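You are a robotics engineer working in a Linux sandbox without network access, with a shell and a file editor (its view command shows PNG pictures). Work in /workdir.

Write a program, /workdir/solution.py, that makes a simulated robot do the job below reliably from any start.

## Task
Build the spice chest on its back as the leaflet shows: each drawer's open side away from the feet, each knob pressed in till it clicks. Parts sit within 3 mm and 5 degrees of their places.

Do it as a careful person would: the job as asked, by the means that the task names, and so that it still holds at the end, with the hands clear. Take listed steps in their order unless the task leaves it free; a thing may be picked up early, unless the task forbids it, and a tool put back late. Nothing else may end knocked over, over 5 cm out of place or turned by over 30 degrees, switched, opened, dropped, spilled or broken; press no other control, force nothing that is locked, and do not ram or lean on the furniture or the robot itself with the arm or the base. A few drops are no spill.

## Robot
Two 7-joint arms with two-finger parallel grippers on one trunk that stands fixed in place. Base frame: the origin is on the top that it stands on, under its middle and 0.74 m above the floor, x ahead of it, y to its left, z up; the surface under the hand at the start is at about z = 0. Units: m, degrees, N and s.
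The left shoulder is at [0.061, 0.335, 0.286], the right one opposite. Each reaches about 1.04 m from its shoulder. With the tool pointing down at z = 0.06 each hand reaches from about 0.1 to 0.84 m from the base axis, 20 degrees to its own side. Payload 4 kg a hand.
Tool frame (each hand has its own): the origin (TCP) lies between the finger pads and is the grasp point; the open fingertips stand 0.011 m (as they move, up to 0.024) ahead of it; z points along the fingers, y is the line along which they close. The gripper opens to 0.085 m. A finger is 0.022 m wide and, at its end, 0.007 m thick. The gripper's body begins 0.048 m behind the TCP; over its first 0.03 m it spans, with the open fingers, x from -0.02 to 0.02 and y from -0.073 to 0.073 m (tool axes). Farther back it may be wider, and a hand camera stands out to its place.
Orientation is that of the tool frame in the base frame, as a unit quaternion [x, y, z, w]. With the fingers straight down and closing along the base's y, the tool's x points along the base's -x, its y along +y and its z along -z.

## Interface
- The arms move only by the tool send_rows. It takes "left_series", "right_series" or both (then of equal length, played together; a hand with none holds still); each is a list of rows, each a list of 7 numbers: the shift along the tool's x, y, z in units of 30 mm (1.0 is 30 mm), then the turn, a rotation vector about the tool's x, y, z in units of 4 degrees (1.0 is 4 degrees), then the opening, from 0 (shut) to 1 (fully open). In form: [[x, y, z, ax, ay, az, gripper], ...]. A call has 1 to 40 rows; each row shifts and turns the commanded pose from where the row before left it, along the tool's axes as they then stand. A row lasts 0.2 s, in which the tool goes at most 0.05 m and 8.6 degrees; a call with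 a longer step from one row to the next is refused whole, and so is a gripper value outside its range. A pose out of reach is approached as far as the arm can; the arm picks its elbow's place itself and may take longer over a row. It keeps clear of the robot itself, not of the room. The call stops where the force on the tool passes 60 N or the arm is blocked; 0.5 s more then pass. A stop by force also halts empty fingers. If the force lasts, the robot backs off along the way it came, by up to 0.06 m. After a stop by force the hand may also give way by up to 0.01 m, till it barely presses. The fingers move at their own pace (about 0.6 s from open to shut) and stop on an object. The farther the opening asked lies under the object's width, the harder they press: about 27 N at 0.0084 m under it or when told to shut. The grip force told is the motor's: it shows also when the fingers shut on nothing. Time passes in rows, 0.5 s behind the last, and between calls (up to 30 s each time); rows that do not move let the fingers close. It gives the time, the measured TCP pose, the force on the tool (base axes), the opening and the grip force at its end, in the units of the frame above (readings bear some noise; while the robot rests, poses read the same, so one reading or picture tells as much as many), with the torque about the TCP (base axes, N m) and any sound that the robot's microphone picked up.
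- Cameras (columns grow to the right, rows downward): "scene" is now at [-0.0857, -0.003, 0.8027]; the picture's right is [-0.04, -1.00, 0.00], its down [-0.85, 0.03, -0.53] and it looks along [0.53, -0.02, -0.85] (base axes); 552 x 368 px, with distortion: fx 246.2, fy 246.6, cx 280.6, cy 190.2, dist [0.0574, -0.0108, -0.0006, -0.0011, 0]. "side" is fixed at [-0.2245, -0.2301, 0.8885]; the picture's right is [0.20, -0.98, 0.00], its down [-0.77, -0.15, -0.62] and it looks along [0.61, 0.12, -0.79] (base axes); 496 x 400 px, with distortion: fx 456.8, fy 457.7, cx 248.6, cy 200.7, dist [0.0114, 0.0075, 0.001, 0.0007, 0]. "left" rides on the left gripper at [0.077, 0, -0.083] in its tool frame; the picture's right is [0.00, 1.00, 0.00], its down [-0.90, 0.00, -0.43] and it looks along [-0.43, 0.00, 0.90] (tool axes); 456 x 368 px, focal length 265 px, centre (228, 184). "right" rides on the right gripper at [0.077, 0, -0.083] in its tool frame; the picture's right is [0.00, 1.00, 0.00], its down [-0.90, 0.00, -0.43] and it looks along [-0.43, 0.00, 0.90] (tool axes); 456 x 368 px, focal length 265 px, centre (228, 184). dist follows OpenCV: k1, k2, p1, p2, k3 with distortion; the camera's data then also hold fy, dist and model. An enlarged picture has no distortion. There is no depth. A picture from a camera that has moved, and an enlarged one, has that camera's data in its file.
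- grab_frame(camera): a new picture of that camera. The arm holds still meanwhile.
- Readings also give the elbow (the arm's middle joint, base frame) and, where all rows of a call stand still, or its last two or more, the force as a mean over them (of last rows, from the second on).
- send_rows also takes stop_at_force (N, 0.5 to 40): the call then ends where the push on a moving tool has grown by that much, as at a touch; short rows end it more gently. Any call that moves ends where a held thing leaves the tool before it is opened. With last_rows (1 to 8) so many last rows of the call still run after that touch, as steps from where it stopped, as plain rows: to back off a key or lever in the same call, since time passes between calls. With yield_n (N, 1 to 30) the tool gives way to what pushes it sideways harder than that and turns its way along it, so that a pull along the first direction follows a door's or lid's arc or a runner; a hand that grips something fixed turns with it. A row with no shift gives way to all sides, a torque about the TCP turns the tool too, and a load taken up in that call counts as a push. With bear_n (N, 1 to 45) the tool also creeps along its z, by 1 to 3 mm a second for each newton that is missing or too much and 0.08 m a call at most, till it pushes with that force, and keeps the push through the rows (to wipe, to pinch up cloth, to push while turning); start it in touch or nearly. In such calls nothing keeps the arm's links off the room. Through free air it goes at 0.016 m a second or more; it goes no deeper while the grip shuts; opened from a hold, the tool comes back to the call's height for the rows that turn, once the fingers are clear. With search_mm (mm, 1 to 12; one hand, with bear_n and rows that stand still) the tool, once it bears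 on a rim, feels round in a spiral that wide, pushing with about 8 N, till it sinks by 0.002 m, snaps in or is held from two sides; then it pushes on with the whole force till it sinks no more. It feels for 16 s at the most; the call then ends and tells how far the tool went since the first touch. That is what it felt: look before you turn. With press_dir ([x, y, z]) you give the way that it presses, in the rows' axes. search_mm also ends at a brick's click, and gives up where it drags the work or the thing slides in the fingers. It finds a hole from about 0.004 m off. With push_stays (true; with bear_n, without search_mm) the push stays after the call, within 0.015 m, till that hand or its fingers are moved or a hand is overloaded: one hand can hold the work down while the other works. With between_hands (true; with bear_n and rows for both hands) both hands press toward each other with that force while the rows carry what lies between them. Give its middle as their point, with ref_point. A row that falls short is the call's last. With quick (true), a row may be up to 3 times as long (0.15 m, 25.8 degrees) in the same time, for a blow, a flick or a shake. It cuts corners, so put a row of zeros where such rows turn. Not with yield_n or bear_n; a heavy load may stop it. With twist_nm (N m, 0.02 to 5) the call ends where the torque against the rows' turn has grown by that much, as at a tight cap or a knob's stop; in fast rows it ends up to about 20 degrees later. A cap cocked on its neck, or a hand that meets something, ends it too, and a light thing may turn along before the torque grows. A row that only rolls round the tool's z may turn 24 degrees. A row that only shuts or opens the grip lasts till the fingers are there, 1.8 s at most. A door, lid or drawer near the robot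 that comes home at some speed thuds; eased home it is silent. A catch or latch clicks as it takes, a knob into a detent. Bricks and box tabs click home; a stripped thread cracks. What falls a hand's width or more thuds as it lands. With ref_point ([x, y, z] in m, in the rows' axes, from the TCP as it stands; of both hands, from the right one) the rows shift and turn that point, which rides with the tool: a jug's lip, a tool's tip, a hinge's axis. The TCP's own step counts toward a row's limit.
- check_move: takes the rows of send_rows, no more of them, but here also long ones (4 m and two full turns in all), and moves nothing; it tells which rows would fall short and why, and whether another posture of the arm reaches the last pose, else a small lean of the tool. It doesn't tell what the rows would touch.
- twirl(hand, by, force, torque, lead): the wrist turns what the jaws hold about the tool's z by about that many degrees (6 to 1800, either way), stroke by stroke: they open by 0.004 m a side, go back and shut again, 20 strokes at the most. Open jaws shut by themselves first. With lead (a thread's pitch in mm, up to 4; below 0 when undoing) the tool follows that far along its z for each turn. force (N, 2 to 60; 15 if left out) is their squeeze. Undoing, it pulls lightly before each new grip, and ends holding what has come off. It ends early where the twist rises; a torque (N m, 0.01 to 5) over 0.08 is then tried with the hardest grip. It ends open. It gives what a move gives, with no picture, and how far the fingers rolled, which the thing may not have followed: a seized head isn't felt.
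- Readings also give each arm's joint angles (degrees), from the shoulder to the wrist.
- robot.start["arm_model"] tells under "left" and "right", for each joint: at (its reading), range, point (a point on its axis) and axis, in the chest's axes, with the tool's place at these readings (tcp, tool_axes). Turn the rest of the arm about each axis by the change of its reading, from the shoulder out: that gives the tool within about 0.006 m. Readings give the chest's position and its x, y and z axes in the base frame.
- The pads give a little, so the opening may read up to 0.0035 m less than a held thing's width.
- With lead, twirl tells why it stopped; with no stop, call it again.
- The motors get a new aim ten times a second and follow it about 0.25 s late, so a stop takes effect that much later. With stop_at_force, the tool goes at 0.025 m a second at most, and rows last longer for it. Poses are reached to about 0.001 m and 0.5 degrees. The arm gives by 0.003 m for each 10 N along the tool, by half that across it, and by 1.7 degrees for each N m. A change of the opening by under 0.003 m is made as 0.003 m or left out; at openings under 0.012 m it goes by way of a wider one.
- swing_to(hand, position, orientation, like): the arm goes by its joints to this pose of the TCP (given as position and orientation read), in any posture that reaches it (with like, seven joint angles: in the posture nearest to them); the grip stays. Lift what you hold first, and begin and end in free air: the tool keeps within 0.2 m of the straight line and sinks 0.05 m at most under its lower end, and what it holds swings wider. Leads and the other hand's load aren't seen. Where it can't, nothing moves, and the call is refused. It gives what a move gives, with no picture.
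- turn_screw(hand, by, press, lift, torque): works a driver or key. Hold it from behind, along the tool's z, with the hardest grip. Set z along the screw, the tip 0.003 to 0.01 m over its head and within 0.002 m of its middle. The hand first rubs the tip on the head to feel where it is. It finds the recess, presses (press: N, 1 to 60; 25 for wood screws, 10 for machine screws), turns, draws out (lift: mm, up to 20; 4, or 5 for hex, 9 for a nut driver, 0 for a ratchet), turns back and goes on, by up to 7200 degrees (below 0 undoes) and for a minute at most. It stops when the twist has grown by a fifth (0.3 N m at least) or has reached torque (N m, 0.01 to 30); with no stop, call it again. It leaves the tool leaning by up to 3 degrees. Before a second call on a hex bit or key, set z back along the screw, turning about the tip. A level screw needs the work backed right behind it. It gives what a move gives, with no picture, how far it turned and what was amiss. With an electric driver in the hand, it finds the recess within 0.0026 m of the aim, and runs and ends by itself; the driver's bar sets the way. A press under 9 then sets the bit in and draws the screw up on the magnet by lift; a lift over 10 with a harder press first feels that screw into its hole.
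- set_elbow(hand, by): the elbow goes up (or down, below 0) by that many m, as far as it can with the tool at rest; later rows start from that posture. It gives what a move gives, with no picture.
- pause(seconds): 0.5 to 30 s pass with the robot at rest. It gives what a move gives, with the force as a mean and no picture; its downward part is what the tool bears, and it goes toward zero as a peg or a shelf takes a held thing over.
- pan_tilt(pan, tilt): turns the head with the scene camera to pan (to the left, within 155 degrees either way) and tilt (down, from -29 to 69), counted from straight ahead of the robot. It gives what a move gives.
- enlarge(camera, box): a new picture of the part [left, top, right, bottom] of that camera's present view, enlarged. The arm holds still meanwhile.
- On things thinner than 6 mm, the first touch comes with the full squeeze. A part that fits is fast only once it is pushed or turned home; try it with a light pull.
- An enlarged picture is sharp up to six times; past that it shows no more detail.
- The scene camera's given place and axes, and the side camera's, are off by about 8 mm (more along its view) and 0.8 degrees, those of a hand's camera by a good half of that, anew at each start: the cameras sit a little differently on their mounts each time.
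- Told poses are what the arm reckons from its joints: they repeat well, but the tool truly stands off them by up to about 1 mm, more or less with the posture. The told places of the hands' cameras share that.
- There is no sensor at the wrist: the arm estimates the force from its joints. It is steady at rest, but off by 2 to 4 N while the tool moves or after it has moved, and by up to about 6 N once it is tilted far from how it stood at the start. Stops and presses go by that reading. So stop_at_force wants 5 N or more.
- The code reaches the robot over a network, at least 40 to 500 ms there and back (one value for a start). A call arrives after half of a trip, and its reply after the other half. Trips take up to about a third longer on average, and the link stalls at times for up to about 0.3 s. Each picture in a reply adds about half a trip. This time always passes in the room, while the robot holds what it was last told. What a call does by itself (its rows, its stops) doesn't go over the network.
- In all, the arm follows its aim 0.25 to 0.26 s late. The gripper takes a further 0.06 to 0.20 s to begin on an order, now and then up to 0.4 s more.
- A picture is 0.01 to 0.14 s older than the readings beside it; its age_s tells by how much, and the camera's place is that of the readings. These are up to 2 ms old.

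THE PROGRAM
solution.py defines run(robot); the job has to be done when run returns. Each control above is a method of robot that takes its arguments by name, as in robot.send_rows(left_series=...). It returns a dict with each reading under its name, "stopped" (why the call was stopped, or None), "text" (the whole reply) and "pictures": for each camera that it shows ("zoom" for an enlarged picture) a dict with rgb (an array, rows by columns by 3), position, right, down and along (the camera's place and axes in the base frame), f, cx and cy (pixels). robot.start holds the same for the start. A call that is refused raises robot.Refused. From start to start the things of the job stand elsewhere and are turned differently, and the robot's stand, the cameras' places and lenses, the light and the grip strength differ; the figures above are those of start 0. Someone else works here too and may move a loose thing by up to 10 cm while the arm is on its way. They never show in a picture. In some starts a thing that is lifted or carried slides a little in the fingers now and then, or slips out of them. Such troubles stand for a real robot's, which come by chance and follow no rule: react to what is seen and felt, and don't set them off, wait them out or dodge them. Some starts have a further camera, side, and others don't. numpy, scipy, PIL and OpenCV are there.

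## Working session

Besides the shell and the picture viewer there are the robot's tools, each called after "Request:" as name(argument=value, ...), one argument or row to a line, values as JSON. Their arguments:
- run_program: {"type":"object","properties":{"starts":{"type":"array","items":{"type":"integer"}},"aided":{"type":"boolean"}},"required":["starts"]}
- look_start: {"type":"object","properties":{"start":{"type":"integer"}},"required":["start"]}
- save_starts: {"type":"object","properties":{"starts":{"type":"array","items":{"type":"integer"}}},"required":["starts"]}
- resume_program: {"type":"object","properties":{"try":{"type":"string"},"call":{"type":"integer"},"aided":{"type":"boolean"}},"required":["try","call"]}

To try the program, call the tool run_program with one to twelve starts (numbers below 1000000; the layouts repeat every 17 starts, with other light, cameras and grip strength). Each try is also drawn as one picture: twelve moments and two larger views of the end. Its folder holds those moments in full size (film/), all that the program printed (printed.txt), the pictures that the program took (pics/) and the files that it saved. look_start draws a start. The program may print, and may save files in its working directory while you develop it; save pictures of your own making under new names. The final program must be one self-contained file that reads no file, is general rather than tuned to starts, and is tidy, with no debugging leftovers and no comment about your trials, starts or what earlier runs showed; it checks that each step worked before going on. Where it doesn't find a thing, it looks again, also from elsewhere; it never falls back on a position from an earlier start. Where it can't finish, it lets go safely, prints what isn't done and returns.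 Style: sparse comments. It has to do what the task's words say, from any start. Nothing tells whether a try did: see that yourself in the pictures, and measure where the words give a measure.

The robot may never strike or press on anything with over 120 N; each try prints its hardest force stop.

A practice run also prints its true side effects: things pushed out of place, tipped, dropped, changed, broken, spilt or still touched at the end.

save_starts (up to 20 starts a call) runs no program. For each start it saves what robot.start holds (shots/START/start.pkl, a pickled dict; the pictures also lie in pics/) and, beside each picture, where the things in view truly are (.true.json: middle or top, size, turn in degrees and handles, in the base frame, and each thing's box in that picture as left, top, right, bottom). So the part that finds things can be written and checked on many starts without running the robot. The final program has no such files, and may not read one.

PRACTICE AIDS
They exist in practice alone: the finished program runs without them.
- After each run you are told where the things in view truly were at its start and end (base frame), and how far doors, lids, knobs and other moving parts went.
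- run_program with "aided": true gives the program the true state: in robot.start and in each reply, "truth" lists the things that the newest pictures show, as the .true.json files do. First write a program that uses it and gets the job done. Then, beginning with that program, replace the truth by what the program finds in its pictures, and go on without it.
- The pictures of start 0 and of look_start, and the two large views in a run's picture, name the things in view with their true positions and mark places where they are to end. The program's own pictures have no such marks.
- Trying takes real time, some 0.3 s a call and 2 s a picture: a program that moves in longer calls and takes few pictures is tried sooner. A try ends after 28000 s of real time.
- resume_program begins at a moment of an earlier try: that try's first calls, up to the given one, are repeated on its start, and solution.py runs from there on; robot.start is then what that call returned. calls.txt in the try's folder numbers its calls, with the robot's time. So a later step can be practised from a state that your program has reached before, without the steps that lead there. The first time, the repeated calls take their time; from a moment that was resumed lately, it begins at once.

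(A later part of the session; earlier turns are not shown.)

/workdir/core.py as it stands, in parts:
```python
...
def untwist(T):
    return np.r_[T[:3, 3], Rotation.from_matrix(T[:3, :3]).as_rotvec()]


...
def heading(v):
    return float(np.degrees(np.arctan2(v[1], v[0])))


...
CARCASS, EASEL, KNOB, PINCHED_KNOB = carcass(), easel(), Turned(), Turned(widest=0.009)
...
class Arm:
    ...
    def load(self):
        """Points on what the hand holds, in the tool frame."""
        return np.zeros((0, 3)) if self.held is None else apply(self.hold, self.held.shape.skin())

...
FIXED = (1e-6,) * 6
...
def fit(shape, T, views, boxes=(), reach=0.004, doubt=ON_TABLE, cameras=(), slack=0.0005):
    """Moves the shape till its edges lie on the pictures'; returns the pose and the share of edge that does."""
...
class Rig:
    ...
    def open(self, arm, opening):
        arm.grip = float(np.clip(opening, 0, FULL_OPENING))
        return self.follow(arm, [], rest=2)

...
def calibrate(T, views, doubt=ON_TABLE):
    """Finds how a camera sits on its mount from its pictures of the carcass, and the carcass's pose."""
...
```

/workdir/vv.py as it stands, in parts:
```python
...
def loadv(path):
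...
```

View /tmp/m.png

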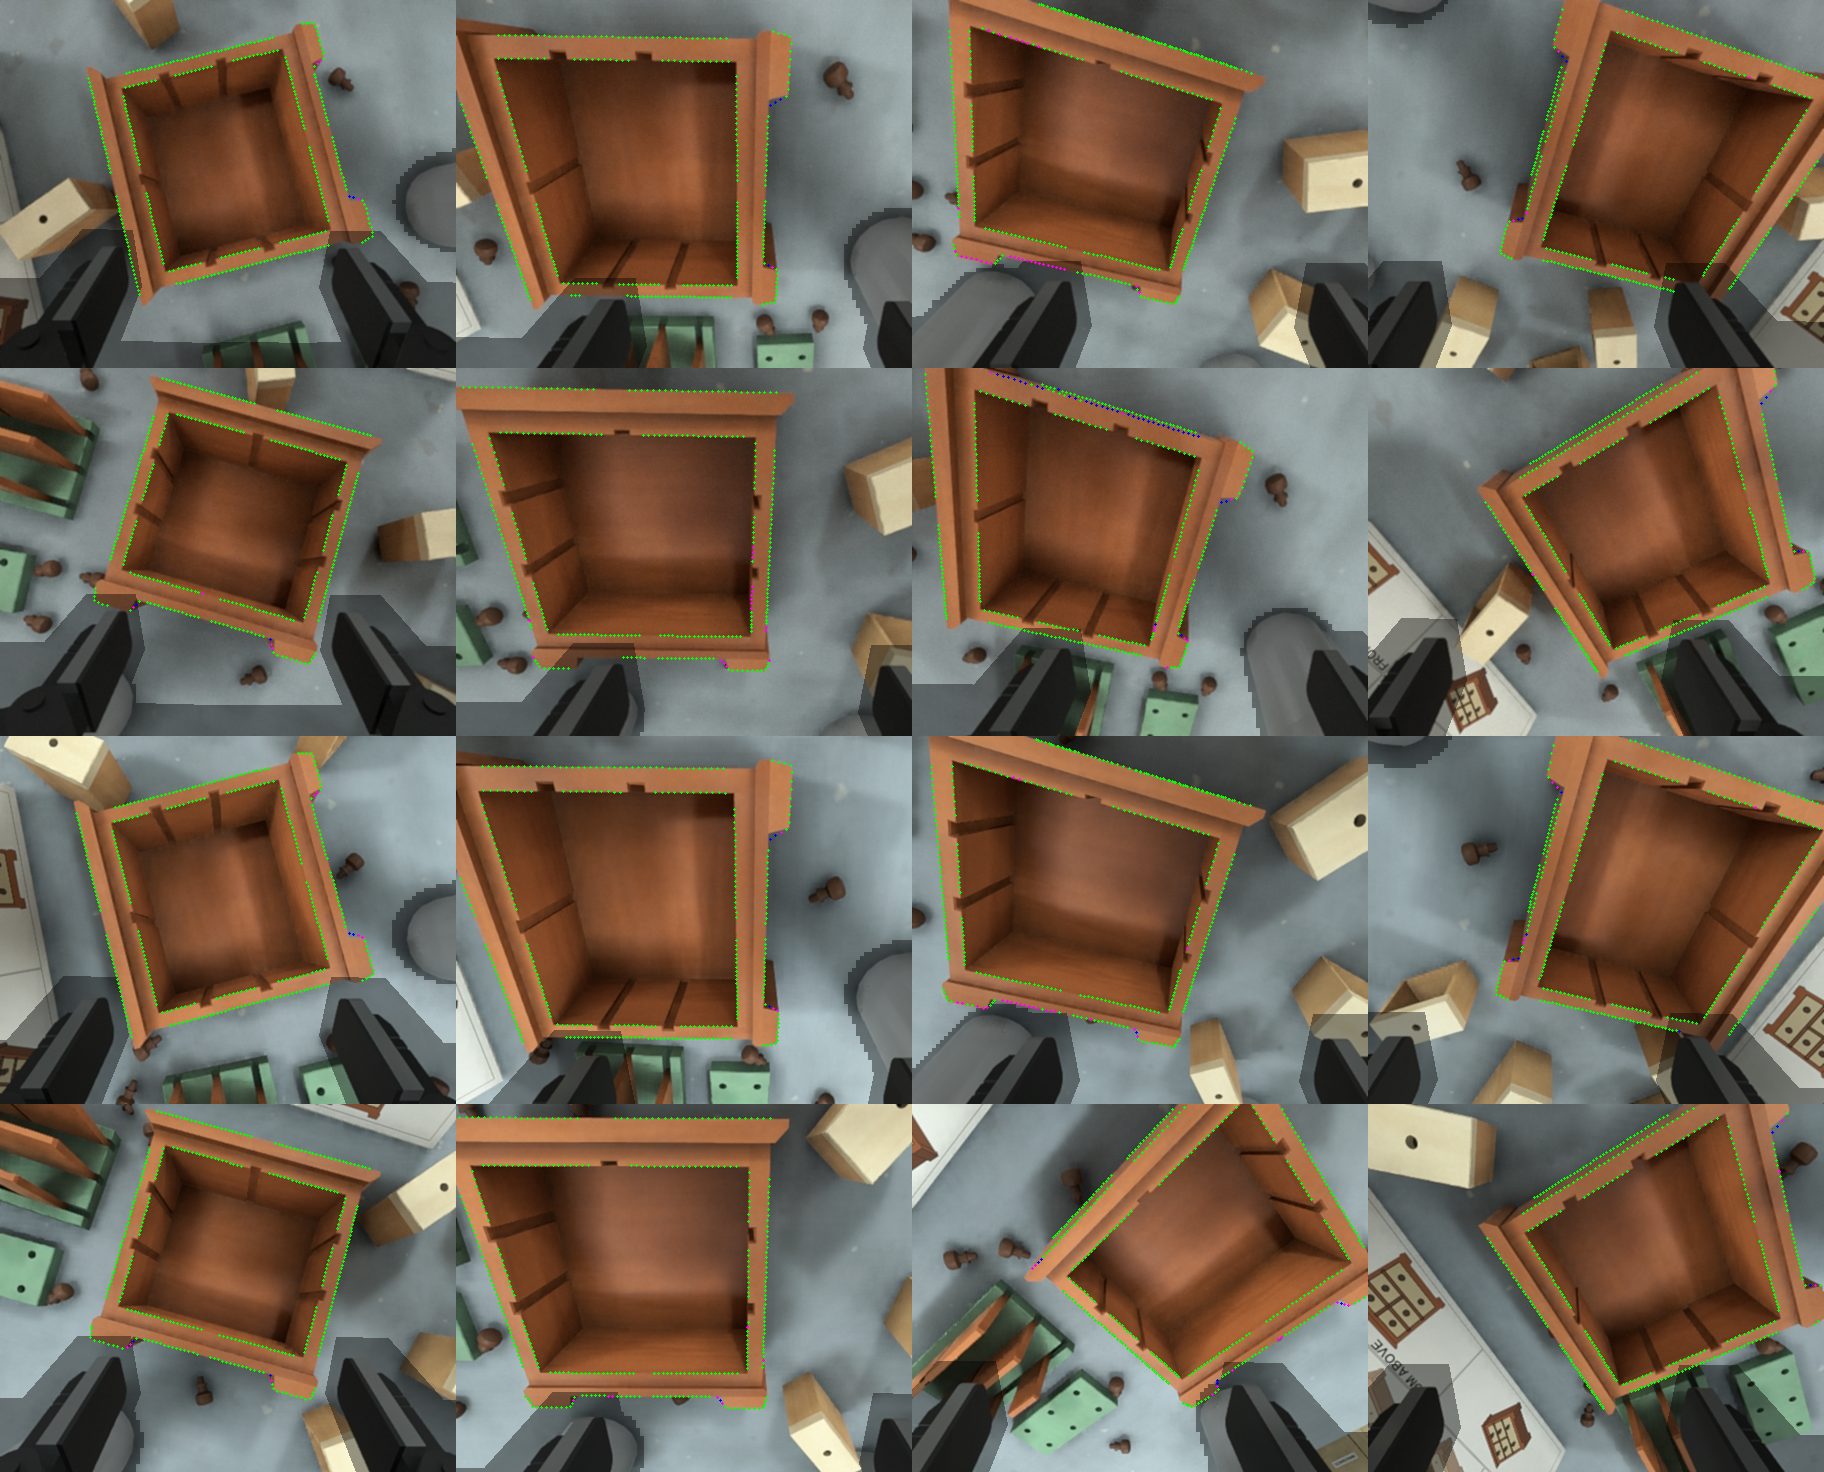

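```bash
cd /workdir && ls runs/026_start32 runs/026_start33 | head -40; cat runs/026_start32/calls.txt | head -8 | cut -c1-200; grep -h calibration runs/02[456]_*/log.txt
```

```text
runs/026_start32:
calls.txt
film
film.png
log.txt
pics
printed.txt
solution.py
views.pkl

runs/026_start33:
calls.txt
film
film.png
log.txt
pics
printed.txt
solution.py
views.pkl
1 1.1 s send_rows
2 3.2 s send_rows
3 7.2 s send_rows
4 9.9 s swing_to
5 13.6 s send_rows
6 17.1 s send_rows
7 20.6 s send_rows
8 24.9 s swing_to
calibration [array([ 2.24, -0.47, -4.12,  0.2 ,  0.26,  0.09]), array([ 4.69, -1.06, -0.28, -0.02, -0.3 ,  0.13]), array([  6.7 ,  -3.03, -12.01,  -0.72,  -0.92,  -0.17])]
calibration [array([ 3.11, -3.58, -4.29,  0.27,  0.28,  0.53]), array([-3.27,  2.04,  5.38, -0.14,  0.07,  0.29]), array([-1.05,  3.46,  3.93,  0.76,  0.52,  0.39])]
calibration [array([-1.97, -4.95, 11.87,  0.01, -0.1 ,  0.01]), array([ 3.38, -2.9 ,  5.32, -0.19,  0.19,  0.28]), array([-1.19,  2.12, -4.36,  0.13,  0.24, -0.41])]
calibration [array([-0.55, -6.45,  5.55,  0.02, -0.01,  0.17]), array([ 4.02, -3.29, -5.64, -0.03,  0.41,  0.02]), array([-9.25,  1.93,  5.67, -0.04,  0.62,  0.73])]
calibration [array([-2.83, -3.24, -2.05, -0.05, -0.58,  0.27]), array([-0.95,  1.72, -0.59,  0.04,  0.07,  0.21]), array([ -5.83,   3.26, -16.36,  -0.03,  -0.45,   0.05])]
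calibration [array([ 5.65, -1.82,  1.61,  0.15, -0.48, -0.13]), array([ 2.33,  0.17, -3.67, -0.06,  0.37,  0.25]), array([-3.99,  2.58,  4.2 ,  0.3 ,  0.03, -0.1 ])]
calibration [array([ 5.12, -1.57, -0.55, -0.09, -0.2 , -0.1 ]), array([-2.62,  4.54, -2.25, -0.21, -0.3 ,  0.32]), array([ 1.49,  3.32,  3.45, -1.01, -0.05,  0.49])]
calibration [array([ 1.89, -1.85, -7.36,  0.07, -0.33, -0.  ]), array([ 1.63,  0.33,  1.49, -0.13,  0.45, -0.2 ]), array([ 3.07,  0.38, 12.14,  0.94, -0.25,  0.34])]
calibration [array([ 5.14,  0.03, -0.67,  0.32,  0.03, -0.02]), array([-3.22, -1.27, -1.91, -0.2 , -0.24,  0.32]), array([-0.61,  1.06, 11.32,  0.55,  0.05,  0.39])]
calibration [array([-6.19,  0.38,  3.74, -0.34,  0.12,  0.21]), array([1.37, 0.03, 2.76, 0.06, 0.08, 0.06]), array([-0.83, -5.57, -0.83,  0.59, -0.2 , -0.21])]
calibration [array([ 2.32,  2.31,  1.61,  0.  ,  0.24, -0.25]), array([-1.68,  2.56,  4.05,  0.19, -0.2 ,  0.04]), array([-1.38,  0.5 , 12.04,  0.34,  0.  , -0.48])]
calibration [array([-4.87, -1.27,  5.37,  0.04, -0.49,  0.07]), array([ 1.69, -3.61, -2.73,  0.05,  0.33,  0.19]), array([ -5.54, -11.4 ,   3.57,   0.89,   0.72,   0.14])]
calibration [array([-2.6 ,  1.37, -0.91, -0.11,  0.48,  0.44]), array([-2.28, -0.29,  1.11, -0.19, -0.16, -0.27]), array([ 4.89,  2.45, -2.19,  0.22,  0.28, -1.05])]
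calibration [array([-3.91,  1.28, -9.43,  0.56, -0.44, -0.42]), array([ 1.16,  3.77,  1.64,  0.1 , -0.26, -0.07]), array([-5.52, -2.46,  4.05,  0.4 ,  0.53,  0.75])]
calibration [array([-1.88,  1.01,  2.76,  0.44, -0.1 , -0.37]), array([ 1.88, -2.07, -3.4 , -0.01, -0.47,  0.31]), array([0., 0., 0., 0., 0., 0.])]
calibration [array([-0.48, -3.21, 11.36, -0.02,  0.13, -0.26]), array([-0.42, -2.55, 10.39,  0.1 , -0.17, -0.73]), array([0., 0., 0., 0., 0., 0.])]
```

Request:
save_starts(
  starts=[32,33,49,50,66,67],
)

```text
shots/32: start.pkl, pics/000_scene.true.json, pics/000_right.true.json, pics/000_left.true.json, pics/000_side.true.json
shots/33: start.pkl, pics/000_scene.true.json, pics/000_right.true.json, pics/000_left.true.json, pics/000_side.true.json
shots/49: start.pkl, pics/000_scene.true.json, pics/000_right.true.json, pics/000_left.true.json, pics/000_side.true.json
shots/50: start.pkl, pics/000_scene.true.json, pics/000_right.true.json, pics/000_left.true.json, pics/000_side.true.json
shots/66: start.pkl, pics/000_scene.true.json, pics/000_right.true.json, pics/000_left.true.json, pics/000_side.true.json
shots/67: start.pkl, pics/000_scene.true.json, pics/000_right.true.json, pics/000_left.true.json, pics/000_side.true.json
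```

```bash
cd /workdir && cat > t_tmp.py <<'E'
from vv import *
for s in (15,32,49,66,16,33,50,67):
    tr=json.load(open(f'shots/{s}/pics/000_scene.true.json'))['things']
    c=[t for t in tr if 'carcass' in t['name']][0]
    st=pickle.load(open(f'shots/{s}/start.pkl','rb'))
    print(s,c['centre'],c['yaw'],c.get('size'),[ (n,p['f'],p['cx'],p['cy'],p['rgb'].shape[:2]) for n,p in st['pictures'].items() if n in('left','right')], st['chest position'])
for f in ('026_start32','026_start33','025_start15','025_start16'):
    d,cams,views=loadv('runs/'+f)
    T=d['things'][1][1]
    print(f,T[:3,3],heading(T[:3,0]))
    for name in ('right','left'):
        vs=[v for v in views if v.camera.name==name]
        vs=vs[:4] if name=='right' or '025' in f else vs[:8]
        for sub in ([vs] if len(vs)==4 else [vs[:4],vs[4:],vs]):
            cams[name].mount=np.eye(4)
            T1,sh=calibrate(T,sub)
            print(name,len(sub),round(sh,2),T1[:3,3].round(4),round(heading(T1[:3,0]),2),(untwist(cams[name].mount)*(1000,1000,1000,57,57,57)).round(2),[round(fit(CARCASS,T1,[v],doubt=FIXED)[1],2) for v in sub])
E
OPENBLAS_NUM_THREADS=1 python3 t_tmp.py
```

```text
15 [0.293, 0.227, 0.047] -90.0 [0.208, 0.203, 0.094] [('right', 265.2, 228.0, 184.0, (368, 456)), ('left', 265.2, 228.0, 184.0, (368, 456))] [0.0001, 0.0, 0.2857]
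32 [0.293, 0.227, 0.047] -90.0 [0.208, 0.203, 0.094] [('right', 265.2, 228.0, 184.0, (368, 456)), ('left', 265.2, 228.0, 184.0, (368, 456))] [-0.0, 0.0001, 0.2858]
49 [0.293, 0.227, 0.047] -90.0 [0.208, 0.203, 0.094] [('right', 265.2, 228.0, 184.0, (368, 456)), ('left', 265.2, 228.0, 184.0, (368, 456))] [-0.0, -0.0001, 0.2858]
66 [0.293, 0.227, 0.047] -90.0 [0.208, 0.203, 0.094] [('right', 265.2, 228.0, 184.0, (368, 456)), ('left', 265.2, 228.0, 184.0, (368, 456))] [0.0, 0.0, 0.2858]
16 [0.296, 0.23, 0.047] -90.0 [0.208, 0.203, 0.094] [('right', 265.2, 228.0, 184.0, (368, 456)), ('left', 265.2, 228.0, 184.0, (368, 456))] [0.0, -0.0, 0.2859]
33 [0.296, 0.23, 0.047] -90.0 [0.208, 0.203, 0.094] [('right', 265.2, 228.0, 184.0, (368, 456)), ('left', 265.2, 228.0, 184.0, (368, 456))] [-0.0, -0.0002, 0.286]
50 [0.296, 0.23, 0.047] -90.0 [0.208, 0.203, 0.094] [('right', 265.2, 228.0, 184.0, (368, 456)), ('left', 265.2, 228.0, 184.0, (368, 456))] [-0.0001, 0.0001, 0.2858]
67 [0.296, 0.23, 0.047] -90.0 [0.208, 0.203, 0.094] [('right', 265.2, 228.0, 184.0, (368, 456)), ('left', 265.2, 228.0, 184.0, (368, 456))] [-0.0001, 0.0, 0.2857]
026_start32 [0.29373875 0.22700081 0.        ] -90.61424473331398
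right 4 0.97 [ 0.2937  0.227  -0.0004] -90.62 [ 1.89 -2.07 -3.4  -0.01 -0.47  0.31] [np.float64(0.99), np.float64(0.96), np.float64(0.98), np.float64(0.97)]
left 4 0.77 [ 2.951e-01  2.268e-01 -1.000e-04] -90.59 [-1.5   0.83  3.01  0.42 -0.17 -0.26] [np.float64(0.27), np.float64(0.98), np.float64(0.86), np.float64(0.97)]
left 4 0.8 [2.951e-01 2.269e-01 1.000e-04] -90.45 [-1.99  0.83  2.63  0.4  -0.09 -0.39] [np.float64(0.37), np.float64(0.93), np.float64(0.88), np.float64(0.99)]
left 8 0.78 [2.951e-01 2.269e-01 1.000e-04] -90.48 [-1.88  1.02  2.76  0.44 -0.1  -0.37] [np.float64(0.26), np.float64(0.97), np.float64(0.84), np.float64(0.97), np.float64(0.37), np.float64(0.96), np.float64(0.88), np.float64(0.98)]
026_start33 [0.29454764 0.23030777 0.        ] -89.9021329819732
right 4 0.98 [ 0.2945  0.2303 -0.    ] -89.9 [-0.41 -2.54 10.39  0.1  -0.17 -0.73] [np.float64(1.0), np.float64(0.98), np.float64(0.98), np.float64(0.97)]
left 4 0.75 [2.938e-01 2.309e-01 2.000e-04] -90.15 [-0.16 -4.16 11.21 -0.21  0.06 -0.06] [np.float64(0.21), np.float64(0.9), np.float64(0.92), np.float64(0.97)]
left 4 0.83 [2.936e-01 2.311e-01 2.000e-04] -89.96 [-0.09 -2.53 12.02  0.15  0.07 -0.31] [np.float64(0.45), np.float64(0.96), np.float64(0.96), np.float64(0.94)]
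left 8 0.79 [0.2935 0.2311 0.0004] -89.96 [-0.44 -3.23 11.36 -0.02  0.12 -0.25] [np.float64(0.44), np.float64(0.69), np.float64(0.96), np.float64(0.96), np.float64(0.48), np.float64(0.94), np.float64(0.94), np.float64(0.89)]
025_start15 [ 2.92850786e-01  2.27757334e-01 -8.97903359e-05] -90.31677761967889
right 4 0.93 [2.932e-01 2.273e-01 1.000e-04] -90.35 [-3.23 -1.26 -1.9  -0.19 -0.24  0.32] [np.float64(0.99), np.float64(0.79), np.float64(0.99), np.float64(0.97)]
left 4 0.94 [2.933e-01 2.274e-01 2.000e-04] -90.37 [ 5.14  0.03 -0.67  0.32  0.03 -0.02] [np.float64(0.98), np.float64(0.98), np.float64(0.88), np.float64(0.94)]
025_start16 [ 0.29458032  0.23171374 -0.00032139] -89.72915361150861
right 4 0.97 [ 2.950e-01  2.302e-01 -2.000e-04] -90.02 [1.37 0.03 2.77 0.06 0.08 0.06] [np.float64(0.99), np.float64(0.94), np.float64(0.98), np.float64(0.98)]
left 4 0.95 [2.951e-01 2.308e-01 1.000e-04] -89.82 [-6.19  0.38  3.74 -0.34  0.12  0.21] [np.float64(0.98), np.float64(0.98), np.float64(0.86), np.float64(0.98)]
```

```bash
cd /workdir && cat src/i_build.py
```

```text
# ---------------------------------------------------------------- handling a part

PEG = 0.009
STEM = 0.016
PECKS = np.array([(0, 0), (0, 0), (1, 0), (-1, 0), (0, 1), (0, -1), (2, 0), (-2, 0)])
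ON_CARCASS = (0.01, 0.01, 0.0005, 0.001, 0.001, 0.2)


class Handler(Planner):
    def held_boxes(self):
        return [box for arm in self.arms if arm.held for box in arm.held.boxes()]

    def gauge_hold(self, arm, views):
        """Measures how the part sits in the fingers, in which it may have slid and turned."""
        shape, centre, boxes = arm.held.shape, shift(z=fingertip(arm.opening) - 0.01), self.boxes()
        if shape is KNOB:
            shape, doubt, spans, blur = PINCHED_KNOB, (0.002, 0.0005, 0.002, 0.01, 0.1, 0.001), (0.006, 0.006, 30), 0.0005
        else:
            turns = 0.012 + 0.02 * abs(arm.hold[1, :3]) - 0.008 * abs(arm.hold[1, [1, 2, 0]])
            doubt, spans, blur = np.r_[0.003, 0.003, 0.003, turns], (0.02, 0.02, 20), 0.0015
        T, share = fit(shape, arm.T @ arm.hold, views, boxes, 0.002, doubt, slack=0.0005)
        first = share
        if share < 0.85:
            slides = np.array(list(itertools.product(*[np.linspace(-span, span, 21) for span in spans])))
            slides = rigids(Rotation.from_euler('y', slides[:, 2:], degrees=True), slides[:, [0, 2, 1]] * (1, 0, 1))
            other = sharpest(shape, arm.T @ centre @ slides @ inv(centre) @ arm.hold, views, boxes, blur)
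            other = fit(shape, other, views, boxes, 2 * blur, doubt, slack=0.0005)
            T, share = other if other[1] > share + 0.12 else (T, share)
        self.log('hold', len(views), share, untwist(inv(arm.T @ arm.hold) @ T) * (1000, 1000, 1000, 57, 57, 57), first)
        if share > 0.45:
            arm.hold, arm.held.T = inv(arm.T) @ T, T
        return share

    def sight(self, arm, thing):
        """Measures the part from where the hand hovers, and forgets it if it is not there."""
        shape, boxes, giver = thing.shape, self.boxes(thing), self.other(arm)
        self.follow(arm, [], rest=1)
        view = self.look(arm.name, shape.bounds.moved(thing.T).corners(0.02))
        if thing.fallen:
            T, share = fit(shape, thing.T, [view], boxes, 0.003, np.multiply(FREE, 0.3), slack=0.0008)
        elif shape is KNOB:
            starts = [knob.T for knob in find_knobs([view], boxes) if norm(knob.middle - thing.middle) < 0.02]
            starts.append(slide(KNOB, thing.T, [view], boxes, 0.004, 8))
            T, share = max((fit(KNOB, T, [view], boxes, 0.0015, LYING) for T in starts), key=lambda each: each[1])
        else:
            T, share = settle(shape, levelled(thing.T, thing.T[2, 3]), [view], boxes, 0.006)
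        empty = emptiness(shape, T, [view], boxes)[0]
        self.log('sight', share, empty, untwist(inv(thing.T) @ T) * (1000, 1000, 1000, 57, 57, 57))
        if share > (0.6 if shape is KNOB else 0.45) + empty:
            thing.T = T
            giver.hold = inv(giver.T) @ T
        elif giver.held is not thing:
            self.forget(thing)
            raise Trouble(f'a {shape.name} is not where it was')

    def pick(self, thing, arm, grip, q):
        """Takes the part from where it is, be that the other hand; False if it stands otherwise than planned for."""
        planned, giver = thing.T, self.other(arm)
        poses = [T for T in viewpoints(thing.middle, [0.22], (0, 20, -15)) if not self.hidden(thing, T)]
        watcher = self.hidden(thing, arm.forward(q[None])[0][0]) and (self.visit(poses, [arm]) or self.visit(poses))
        thing.failures.append(grip.T)
        if not watcher:
            self.travel(arm, q, grip.opening)
        self.sight(watcher or arm, thing)
        distance, angle = gap(planned, thing.T)
        if distance > 0.005 or angle > 8:
            thing.failures.pop()
            return False
        if watcher:
            self.travel(arm, q, grip.opening)
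        T = thing.T @ grip.T
        self.centre(arm, T @ shift(z=-0.035), (0, 0, 0.035))
        self.feel(arm, T)
        if gap(arm.T, T)[0] < 0.003:
            self.open(arm, 0)
        self.log('grip', arm.opening, grip.width, untwist(inv(T) @ arm.T) * (1000, 1000, 1000, 57, 57, 57))
        if not -0.004 - 0.005 * grip.rough < arm.opening - grip.width < 0.003:
            self.open(arm, grip.opening)
            self.move(arm, T @ shift(z=-HOVER))
            if giver.held is not thing:
                self.forget(thing)
            raise Trouble(f'the {arm.name} hand did not get hold of a {thing.shape.name}')
        thing.failures.pop()
        lift = lift_of(thing)
        arm.held, arm.hold = thing, grip.hold
        if giver.held is thing:
            self.let_go(giver)
            self.move(giver, giver.T @ shift(z=-HOVER))
        else:
            self.move(arm, raised(T, lift))
        return True

    def let_go(self, arm):
        arm.held = None
        self.open(arm, arm.opening + RELEASE + 0.002)

    def land(self, arm, goals):
        """Brings the held part above the best of the goals, and returns that."""
        landings = self.landings(arm, arm.held, arm.hold, arm.opening, goals)
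        if not landings:
            raise NoWay(f'the {arm.name} hand cannot bring the {arm.held.shape.name} to its place')
        self.travel(arm, landings[0][2])
        self.follow(arm, [], rest=1)
        return landings[0][1]

    def watch(self, arm):
        """The camera that sees the held part along the line of the jaws: the other hand's, or else the head's."""
        axis = abs(arm.hold[1, :2]).argmax()
        watcher = self.face(arm.held, (1, -1), 0.02, 55, 0.36, [self.other(arm)], axis)
        self.busy = arm
        return watcher.name if watcher else 'scene'

    def set_down(self, arm, goals):
        thing, goal = arm.held, self.land(arm, goals)
        if thing.shape in BOARDS and goal[2, 2] > 0.9:
            side = self.watch(arm)
            views = [self.look(arm.name), self.look(side, thing.shape.bounds.moved(thing.T).corners(0.03))]
            self.gauge_hold(arm, views[:1 + (side != 'scene')])
        T = goal @ inv(arm.hold)
        self.move(arm, raised(T, 0.025))
        self.sink(arm, T[2, 3] - 0.002, 6, 0.002)
        self.log('set down', (arm.T[:3, 3] - T[:3, 3]) * 1000, arm.force)
        self.let_go(arm)
        thing.T, thing.relaid = goal, True
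        self.move(arm, arm.T @ shift(z=-0.04))

    def put_aside(self, arm):
        """Leaves the held part on a free place, or failing that where it is."""
        thing = arm.held
        self.move(arm, raised(arm.T, max(0.125 - lowest(thing.shape, thing.T), 0)))
        for tilt in (0, 90, -90):
            with contextlib.suppress(NoWay):
                return self.set_down(arm, self.free_places(thing, tilt))
        self.sink(arm, arm.T[2, 3] - min(lowest(thing.shape, thing.T), arm.lowest(arm.q[None])), 6)
        self.let_go(arm)
        self.forget(thing)

    def withdraw(self):
        """Empties both hands and takes them up, clear of anything that may have fallen."""
        for arm in sorted(self.arms, key=lambda each: bool(each.held)):
            for _ in range(2):
                with contextlib.suppress(Trouble):
                    if arm.held:
                        self.put_aside(arm)
                    if not self.other(arm).held:
                        self.rise(arm, 0.22 - arm.lowest(arm.q[None]))
                    break


# ---------------------------------------------------------------- building

class Builder(Handler):
    def see_chest(self, view):
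        boxes = self.boxes(self.chest) + self.held_boxes()
        boxes += [Box(box.T, box.half + 0.002) for drawer in self.fitted(*DRAWERS) for box in drawer.boxes()]
        T = slide(CARCASS, levelled(self.chest.T), [view], boxes, 0.006, 2)
        T, share = fit(CARCASS, T, [view], boxes, 0.002, ON_CARCASS)
        self.log('chest', share, T)
        return T if share > 0.55 else None

    def gauge_chest(self, view):
        """Measures the carcass as this camera sees it; what is in it goes along."""
        T = self.see_chest(view)
        if T is None:
            self.doubted.append(self.chest)
            raise Trouble('the carcass is not where it was')
        self.place_chest(T)

    def side_view(self, name, thing):
        """A picture of the part and the carcass, its camera's place made to agree with the carcass."""
        view = self.look(name, np.vstack([each.shape.bounds.moved(each.T).corners(0.012) for each in (thing, self.chest)]))
        T = self.see_chest(view)
        if T is not None:
            view.told = self.chest.T @ inv(T) @ view.told
        return [view] * (T is not None)

    def gauge(self, arm, side):
        """Measures the carcass and the held part, with the help of a camera at the side if there is one."""
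        view = self.look(arm.name)
        self.gauge_chest(view)
        return self.gauge_hold(arm, [view] + (self.side_view(side, arm.held) if side else []))

    def enter(self, arm, level, bevel, depth):
        """Sinks by depth below the level at which the part meets the rim, pushing harder once the bevel leads it."""
        for force in (6, 11):
            self.sink(arm, level - depth, force, 0.001)
            self.log('down', '', (arm.T[2, 3] - level) * 1000, arm.force)
            if not 0.65 * depth > level - arm.T[2, 3] > bevel:
                break
        return level - arm.T[2, 3] > 0.6 * depth

    def slide_in(self, arm, seat):
        """Lowers the held board or drawer into its place, trying a little aside where it catches on the rim."""
        thing, side, hold = arm.held, None, arm.hold
        overhead = (abs(apply(inv(hold), CAMERA[:3, 3])) < thing.shape.half + 0.015)[:2].all()
        for n, peck in enumerate(PECKS):
            home = lambda: self.chest.T @ seat @ shift(*0.0009 * peck) @ inv(arm.hold)
            if not side and (n or overhead or thing.shape in BOARDS or self.gauge(arm, None) < 0.7
                             or gap(hold, arm.hold)[1] > 2):
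                side = self.watch(arm)
                self.gauge(arm, side)
            self.move(arm, raised(home(), DEPTH + 0.009))
            self.follow(arm, [], rest=1)
            self.gauge(arm, side)
            T = home()
            self.centre(arm, raised(T, DEPTH + 0.006), arm.hold[:3, 3])
            self.log('above', arm, seat)
            if self.enter(arm, T[2, 3] + DEPTH, 0.002, 0.009):
                if side:
                    self.gauge(arm, side)
                if gap(T, home())[1] < 1.2 and abs(T[2, 3] - home()[2, 3]) < 0.003:
                    rise = self.shortfall(thing, T, arm.opening, 0.04) or -0.002
                    for force in (10, 12):
                        if arm.T[2, 3] > T[2, 3] + max(rise, 0) + 0.002:
                            self.sink(arm, T[2, 3] + rise, force)
                            self.log('down', '', rise, (arm.T[:3, 3] - T[:3, 3]) * 1000, arm.force)
                    return side
            self.move(arm, raised(arm.T, T[2, 3] + DEPTH + 0.035 - arm.T[2, 3]))
            self.follow(arm, [], rest=1)
            if side:
                self.gauge(arm, side)
        raise Trouble(f'the {thing.shape.name} does not go in')

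    def is_home(self, arm, thing, seat, side):
        """Whether the pictures show the board or drawer down in its place."""
        view, T = self.look(arm.name), self.chest.T @ seat
        self.gauge_chest(view)
        views = [view] + (self.side_view(side, Thing(thing.shape, T)) if side else [])
        T, share = fit(thing.shape, self.chest.T @ seat, views, self.boxes(thing), 0.002,
                       (0.001, 0.001, 0.002, 0.003, 0.02, 0.01), slack=0.0007)
        self.log('home', share, untwist(inv(self.chest.T @ seat) @ T) * (1000, 1000, 1000, 57, 57, 57))
        return share > 0.55 and max(np.divide(gap(self.chest.T @ seat, T), (0.0025, 2))) < 1

    def sight_hole(self, hole, view):
        """The camera's place and its line of sight to the middle of the hole."""
        boxes = [box for knob in self.fitted(KNOB) for box in knob.boxes()] + self.held_boxes()
        T = slide(HOLE, hole, [view], boxes, 0.006, 0)
        T, share = fit(HOLE, T, [view], boxes, 0.0015, (0.005, 0.005, 0.001, 1e-5, 1e-5, 1e-5), slack=0.0003)
        self.log('hole', share, (T[:3, 3] - hole[:3, 3]) * 1000)
        if share < 0.6:
            self.doubted.append(self.chest)
            raise Trouble('a hole is not where it should be')
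        return view.T[:3, 3], unit(apply(T, (0, 0, DEPTH)) - view.T[:3, 3])

    def locate_hole(self, hole, sights):
        """Where the lines of sight meet, near the level of the drawers' fronts."""
        weights = [np.eye(3) - np.outer(way, way) for _, way in sights] + [np.diag((0, 0, 0.03))]
        points = [eye for eye, _ in sights] + [(0, 0, RIM)]
        mouth = np.linalg.solve(sum(weights), sum(W @ point for W, point in zip(weights, points)))
        self.log('mouth', mouth * 1000)
        return rigid(hole[:3, :3], mouth - (0, 0, DEPTH))

    def peg_in(self, arm, seat):
        """Sets the held knob's peg in its hole; returns the knob's place as found."""
        hole = self.chest.T @ seat @ shift(z=-DEPTH - STEM)
        close = lambda T, shape: shape.bounds.moved(T).corners(0.005)
        self.gauge_hold(arm, [self.look(arm.name, close(arm.held.T, KNOB))])
        steep = self.sight_hole(hole, self.look(arm.name, close(hole, HOLE)))
        hole = self.locate_hole(hole, [steep])
        home = lambda: hole @ shift(z=DEPTH + STEM) @ inv(arm.hold)
        for peck in PECKS:
            self.move(arm, raised(home(), PEG + 0.007))
            self.follow(arm, [], rest=1)
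            view = self.look(arm.name, np.vstack([close(hole, HOLE), close(arm.held.T, KNOB)]))
            self.gauge_hold(arm, [view])
            hole = self.locate_hole(hole, [steep, self.sight_hole(hole, view)])
            T = shift(*apply(spin('z', heading(steep[1])), (*0.0012 * peck, 0))) @ home()
            self.centre(arm, raised(T, PEG + 0.003), apply(arm.hold, (0, 0, -STEM - PEG)))
            self.log('above', arm, seat)
            if self.enter(arm, T[2, 3] + PEG, 0.0006, 0.007):
                return inv(self.chest.T) @ hole @ shift(z=DEPTH + STEM)
        raise Trouble('a knob does not find its hole')

    def thumb(self, spot, travel, force):
        """Presses on the spot with shut fingertips; returns how high they came to rest."""
        poses = [shift(*spot) @ facing(yaw) @ shift(z=-fingertip(0) - 0.02) for yaw in range(0, 360, 30)]
        arm = self.visit(poses, opening=0.0)
        if arm is None:
            raise Trouble('no hand can press there')
        T = shift(*spot) @ facing(heading(-arm.T[:3, 0])) @ shift(z=-fingertip(0))
        self.centre(arm, raised(T, 0.008), (0, 0, fingertip(0)))
        self.sink(arm, T[2, 3] - travel, force, 0.001)
        height = arm.T[2, 3] - fingertip(0)
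        self.log('thumb', (arm.T[:3, 3] - T[:3, 3]) * 1000, arm.force, self.heard)
        self.move(arm, raised(T, 0.04))
        return height

    def click(self, knob, seat):
        """Presses a knob that stands in its hole till it clicks."""
        top = apply(self.chest.T @ seat, (0, 0, 0.007))
        for force in (25, 32, 40):
            if self.heard.rfind('snap') <= self.heard.rfind('pop'):
                self.thumb(top, 0.012, force)
        return self.heard.rfind('snap') > self.heard.rfind('pop')

    def insert(self, arm, seat):
        thing, self.heard = arm.held, ''
        seat = inv(self.chest.T) @ self.land(arm, alike(thing.shape, self.chest.T @ seat))
        if thing.shape is KNOB:
            seat = self.peg_in(arm, seat)
        else:
            side = self.slide_in(arm, seat)
        self.let_go(arm)
        self.move(arm, raised(arm.T, max(0.06, 0.16 - arm.T[2, 3])))
        home = False
        try:
            home = self.click(thing, seat) if thing.shape is KNOB else self.is_home(arm, thing, seat, side)
        finally:
            if not home:
                self.forget(thing)
        if home:
            thing.seat, thing.T = seat, self.chest.T @ seat
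        self.log('done', arm, seat)

    def fitted(self, *shapes):
        return [thing for thing in self.things if thing.shape in shapes and thing.seat is not None]

    def filled(self, shape, seat):
        return any(norm((thing.seat - seat)[:3, 3]) < 0.01 for thing in self.fitted(shape))

    def push_home(self, thing, seat):
        """Deals with a part that is in its place already, or part way in; False if it is not."""
        for goal in alike(thing.shape, self.chest.T @ seat) if thing.known else ():
            foot, angle = apply(inv(goal), thing.T[:3, 3]), gap(goal, thing.T)[1]
            if norm(foot[:2]) < 0.0025 and foot[2] < 0.002 and angle < (8 if thing.shape is KNOB else 2):
                thing.seat, thing.T = inv(self.chest.T) @ goal, goal
                return True
            if thing.shape is not KNOB and norm(foot[:2]) < 0.004 and foot[2] < 0.06 and angle < 6 and self.pushes < 4:
                ends = apply(thing.T, [(side * (thing.shape.half[0] - 0.02), 0, DEPTH) for side in (-1, 1)])
                spot = max(ends, key=lambda end: end[2]) if angle > 0.7 else ends.mean(0)
                self.pushes += 1
                self.thumb(spot, min(spot[2] - RIM + 0.002, np.ptp(ends[:, 2]) + 0.003 + (angle <= 0.7)), 18)
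                self.forget(thing)
                return True
        return False

    def advance(self, shape, seat):
        """Does the next thing that brings such a part nearer to its place."""
        distance = lambda thing: norm(thing.middle - apply(self.chest.T @ seat, (0, 0, 0)))
        thing = min(self.loose(shape), key=lambda each: (not each.fallen, not each.relaid, distance(each)))
        if not thing.known and not thing.fallen:
            return self.tell_drawer(thing) if shape in DRAWERS else self.tell_shelves(thing.middle)
        if not any(arm.held for arm in self.arms) and self.push_home(thing, seat):
            return
        way = self.plan(thing, alike(shape, self.chest.T @ seat))
        self.log('plan', shape.name, way.arm.name, way.grip.cost, way.arm.caution,
                 'stopover' * (way.stopover is not None), 'meeting' * (way.meeting is not None))
        if self.pick(thing, way.arm, way.grip, way.q):
            if way.meeting is not None:
                self.travel(way.arm, way.meeting)
                self.gauge_hold(way.arm, [self.look(way.arm.name)])
            elif way.stopover is not None:
                self.set_down(way.arm, [way.stopover])
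            else:
                self.insert(way.arm, seat)

    def install(self, shape, seat):
        troubles, self.pushes = [], 0
        for _ in range(40):
            if self.filled(shape, seat) or len(troubles) > 9:
                break
            try:
                while self.doubted:
                    self.review(self.doubted.pop().middle, shape)
                self.hunt(shape, lambda: self.loose(shape) and not (self.lost and self.missing(shape)))
                self.advance(shape, seat)
            except Trouble as trouble:
                self.log('TROUBLE', trouble)
                troubles += [trouble] * (4 if isinstance(trouble, NotFound) else 1)
                self.withdraw()
        if not self.filled(shape, seat):
            raise Trouble(f'a {shape.name} is not in its place' + ''.join(f': {last}' for last in troubles[-1:]))

    def build(self):
        self.take_stock()
        self.finish(0)

    def finish(self, first, last=None):
        knobs = [(KNOB, seat @ shift(x, 0, DEPTH + STEM)) for shape, seat in STEPS for x in shape.holes]
        for n, (shape, seat) in list(enumerate(STEPS + knobs))[first:last]:
            self.log('step', n)
            self.install(shape, seat)
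        for arm in self.arms:
            self.park(arm)
```

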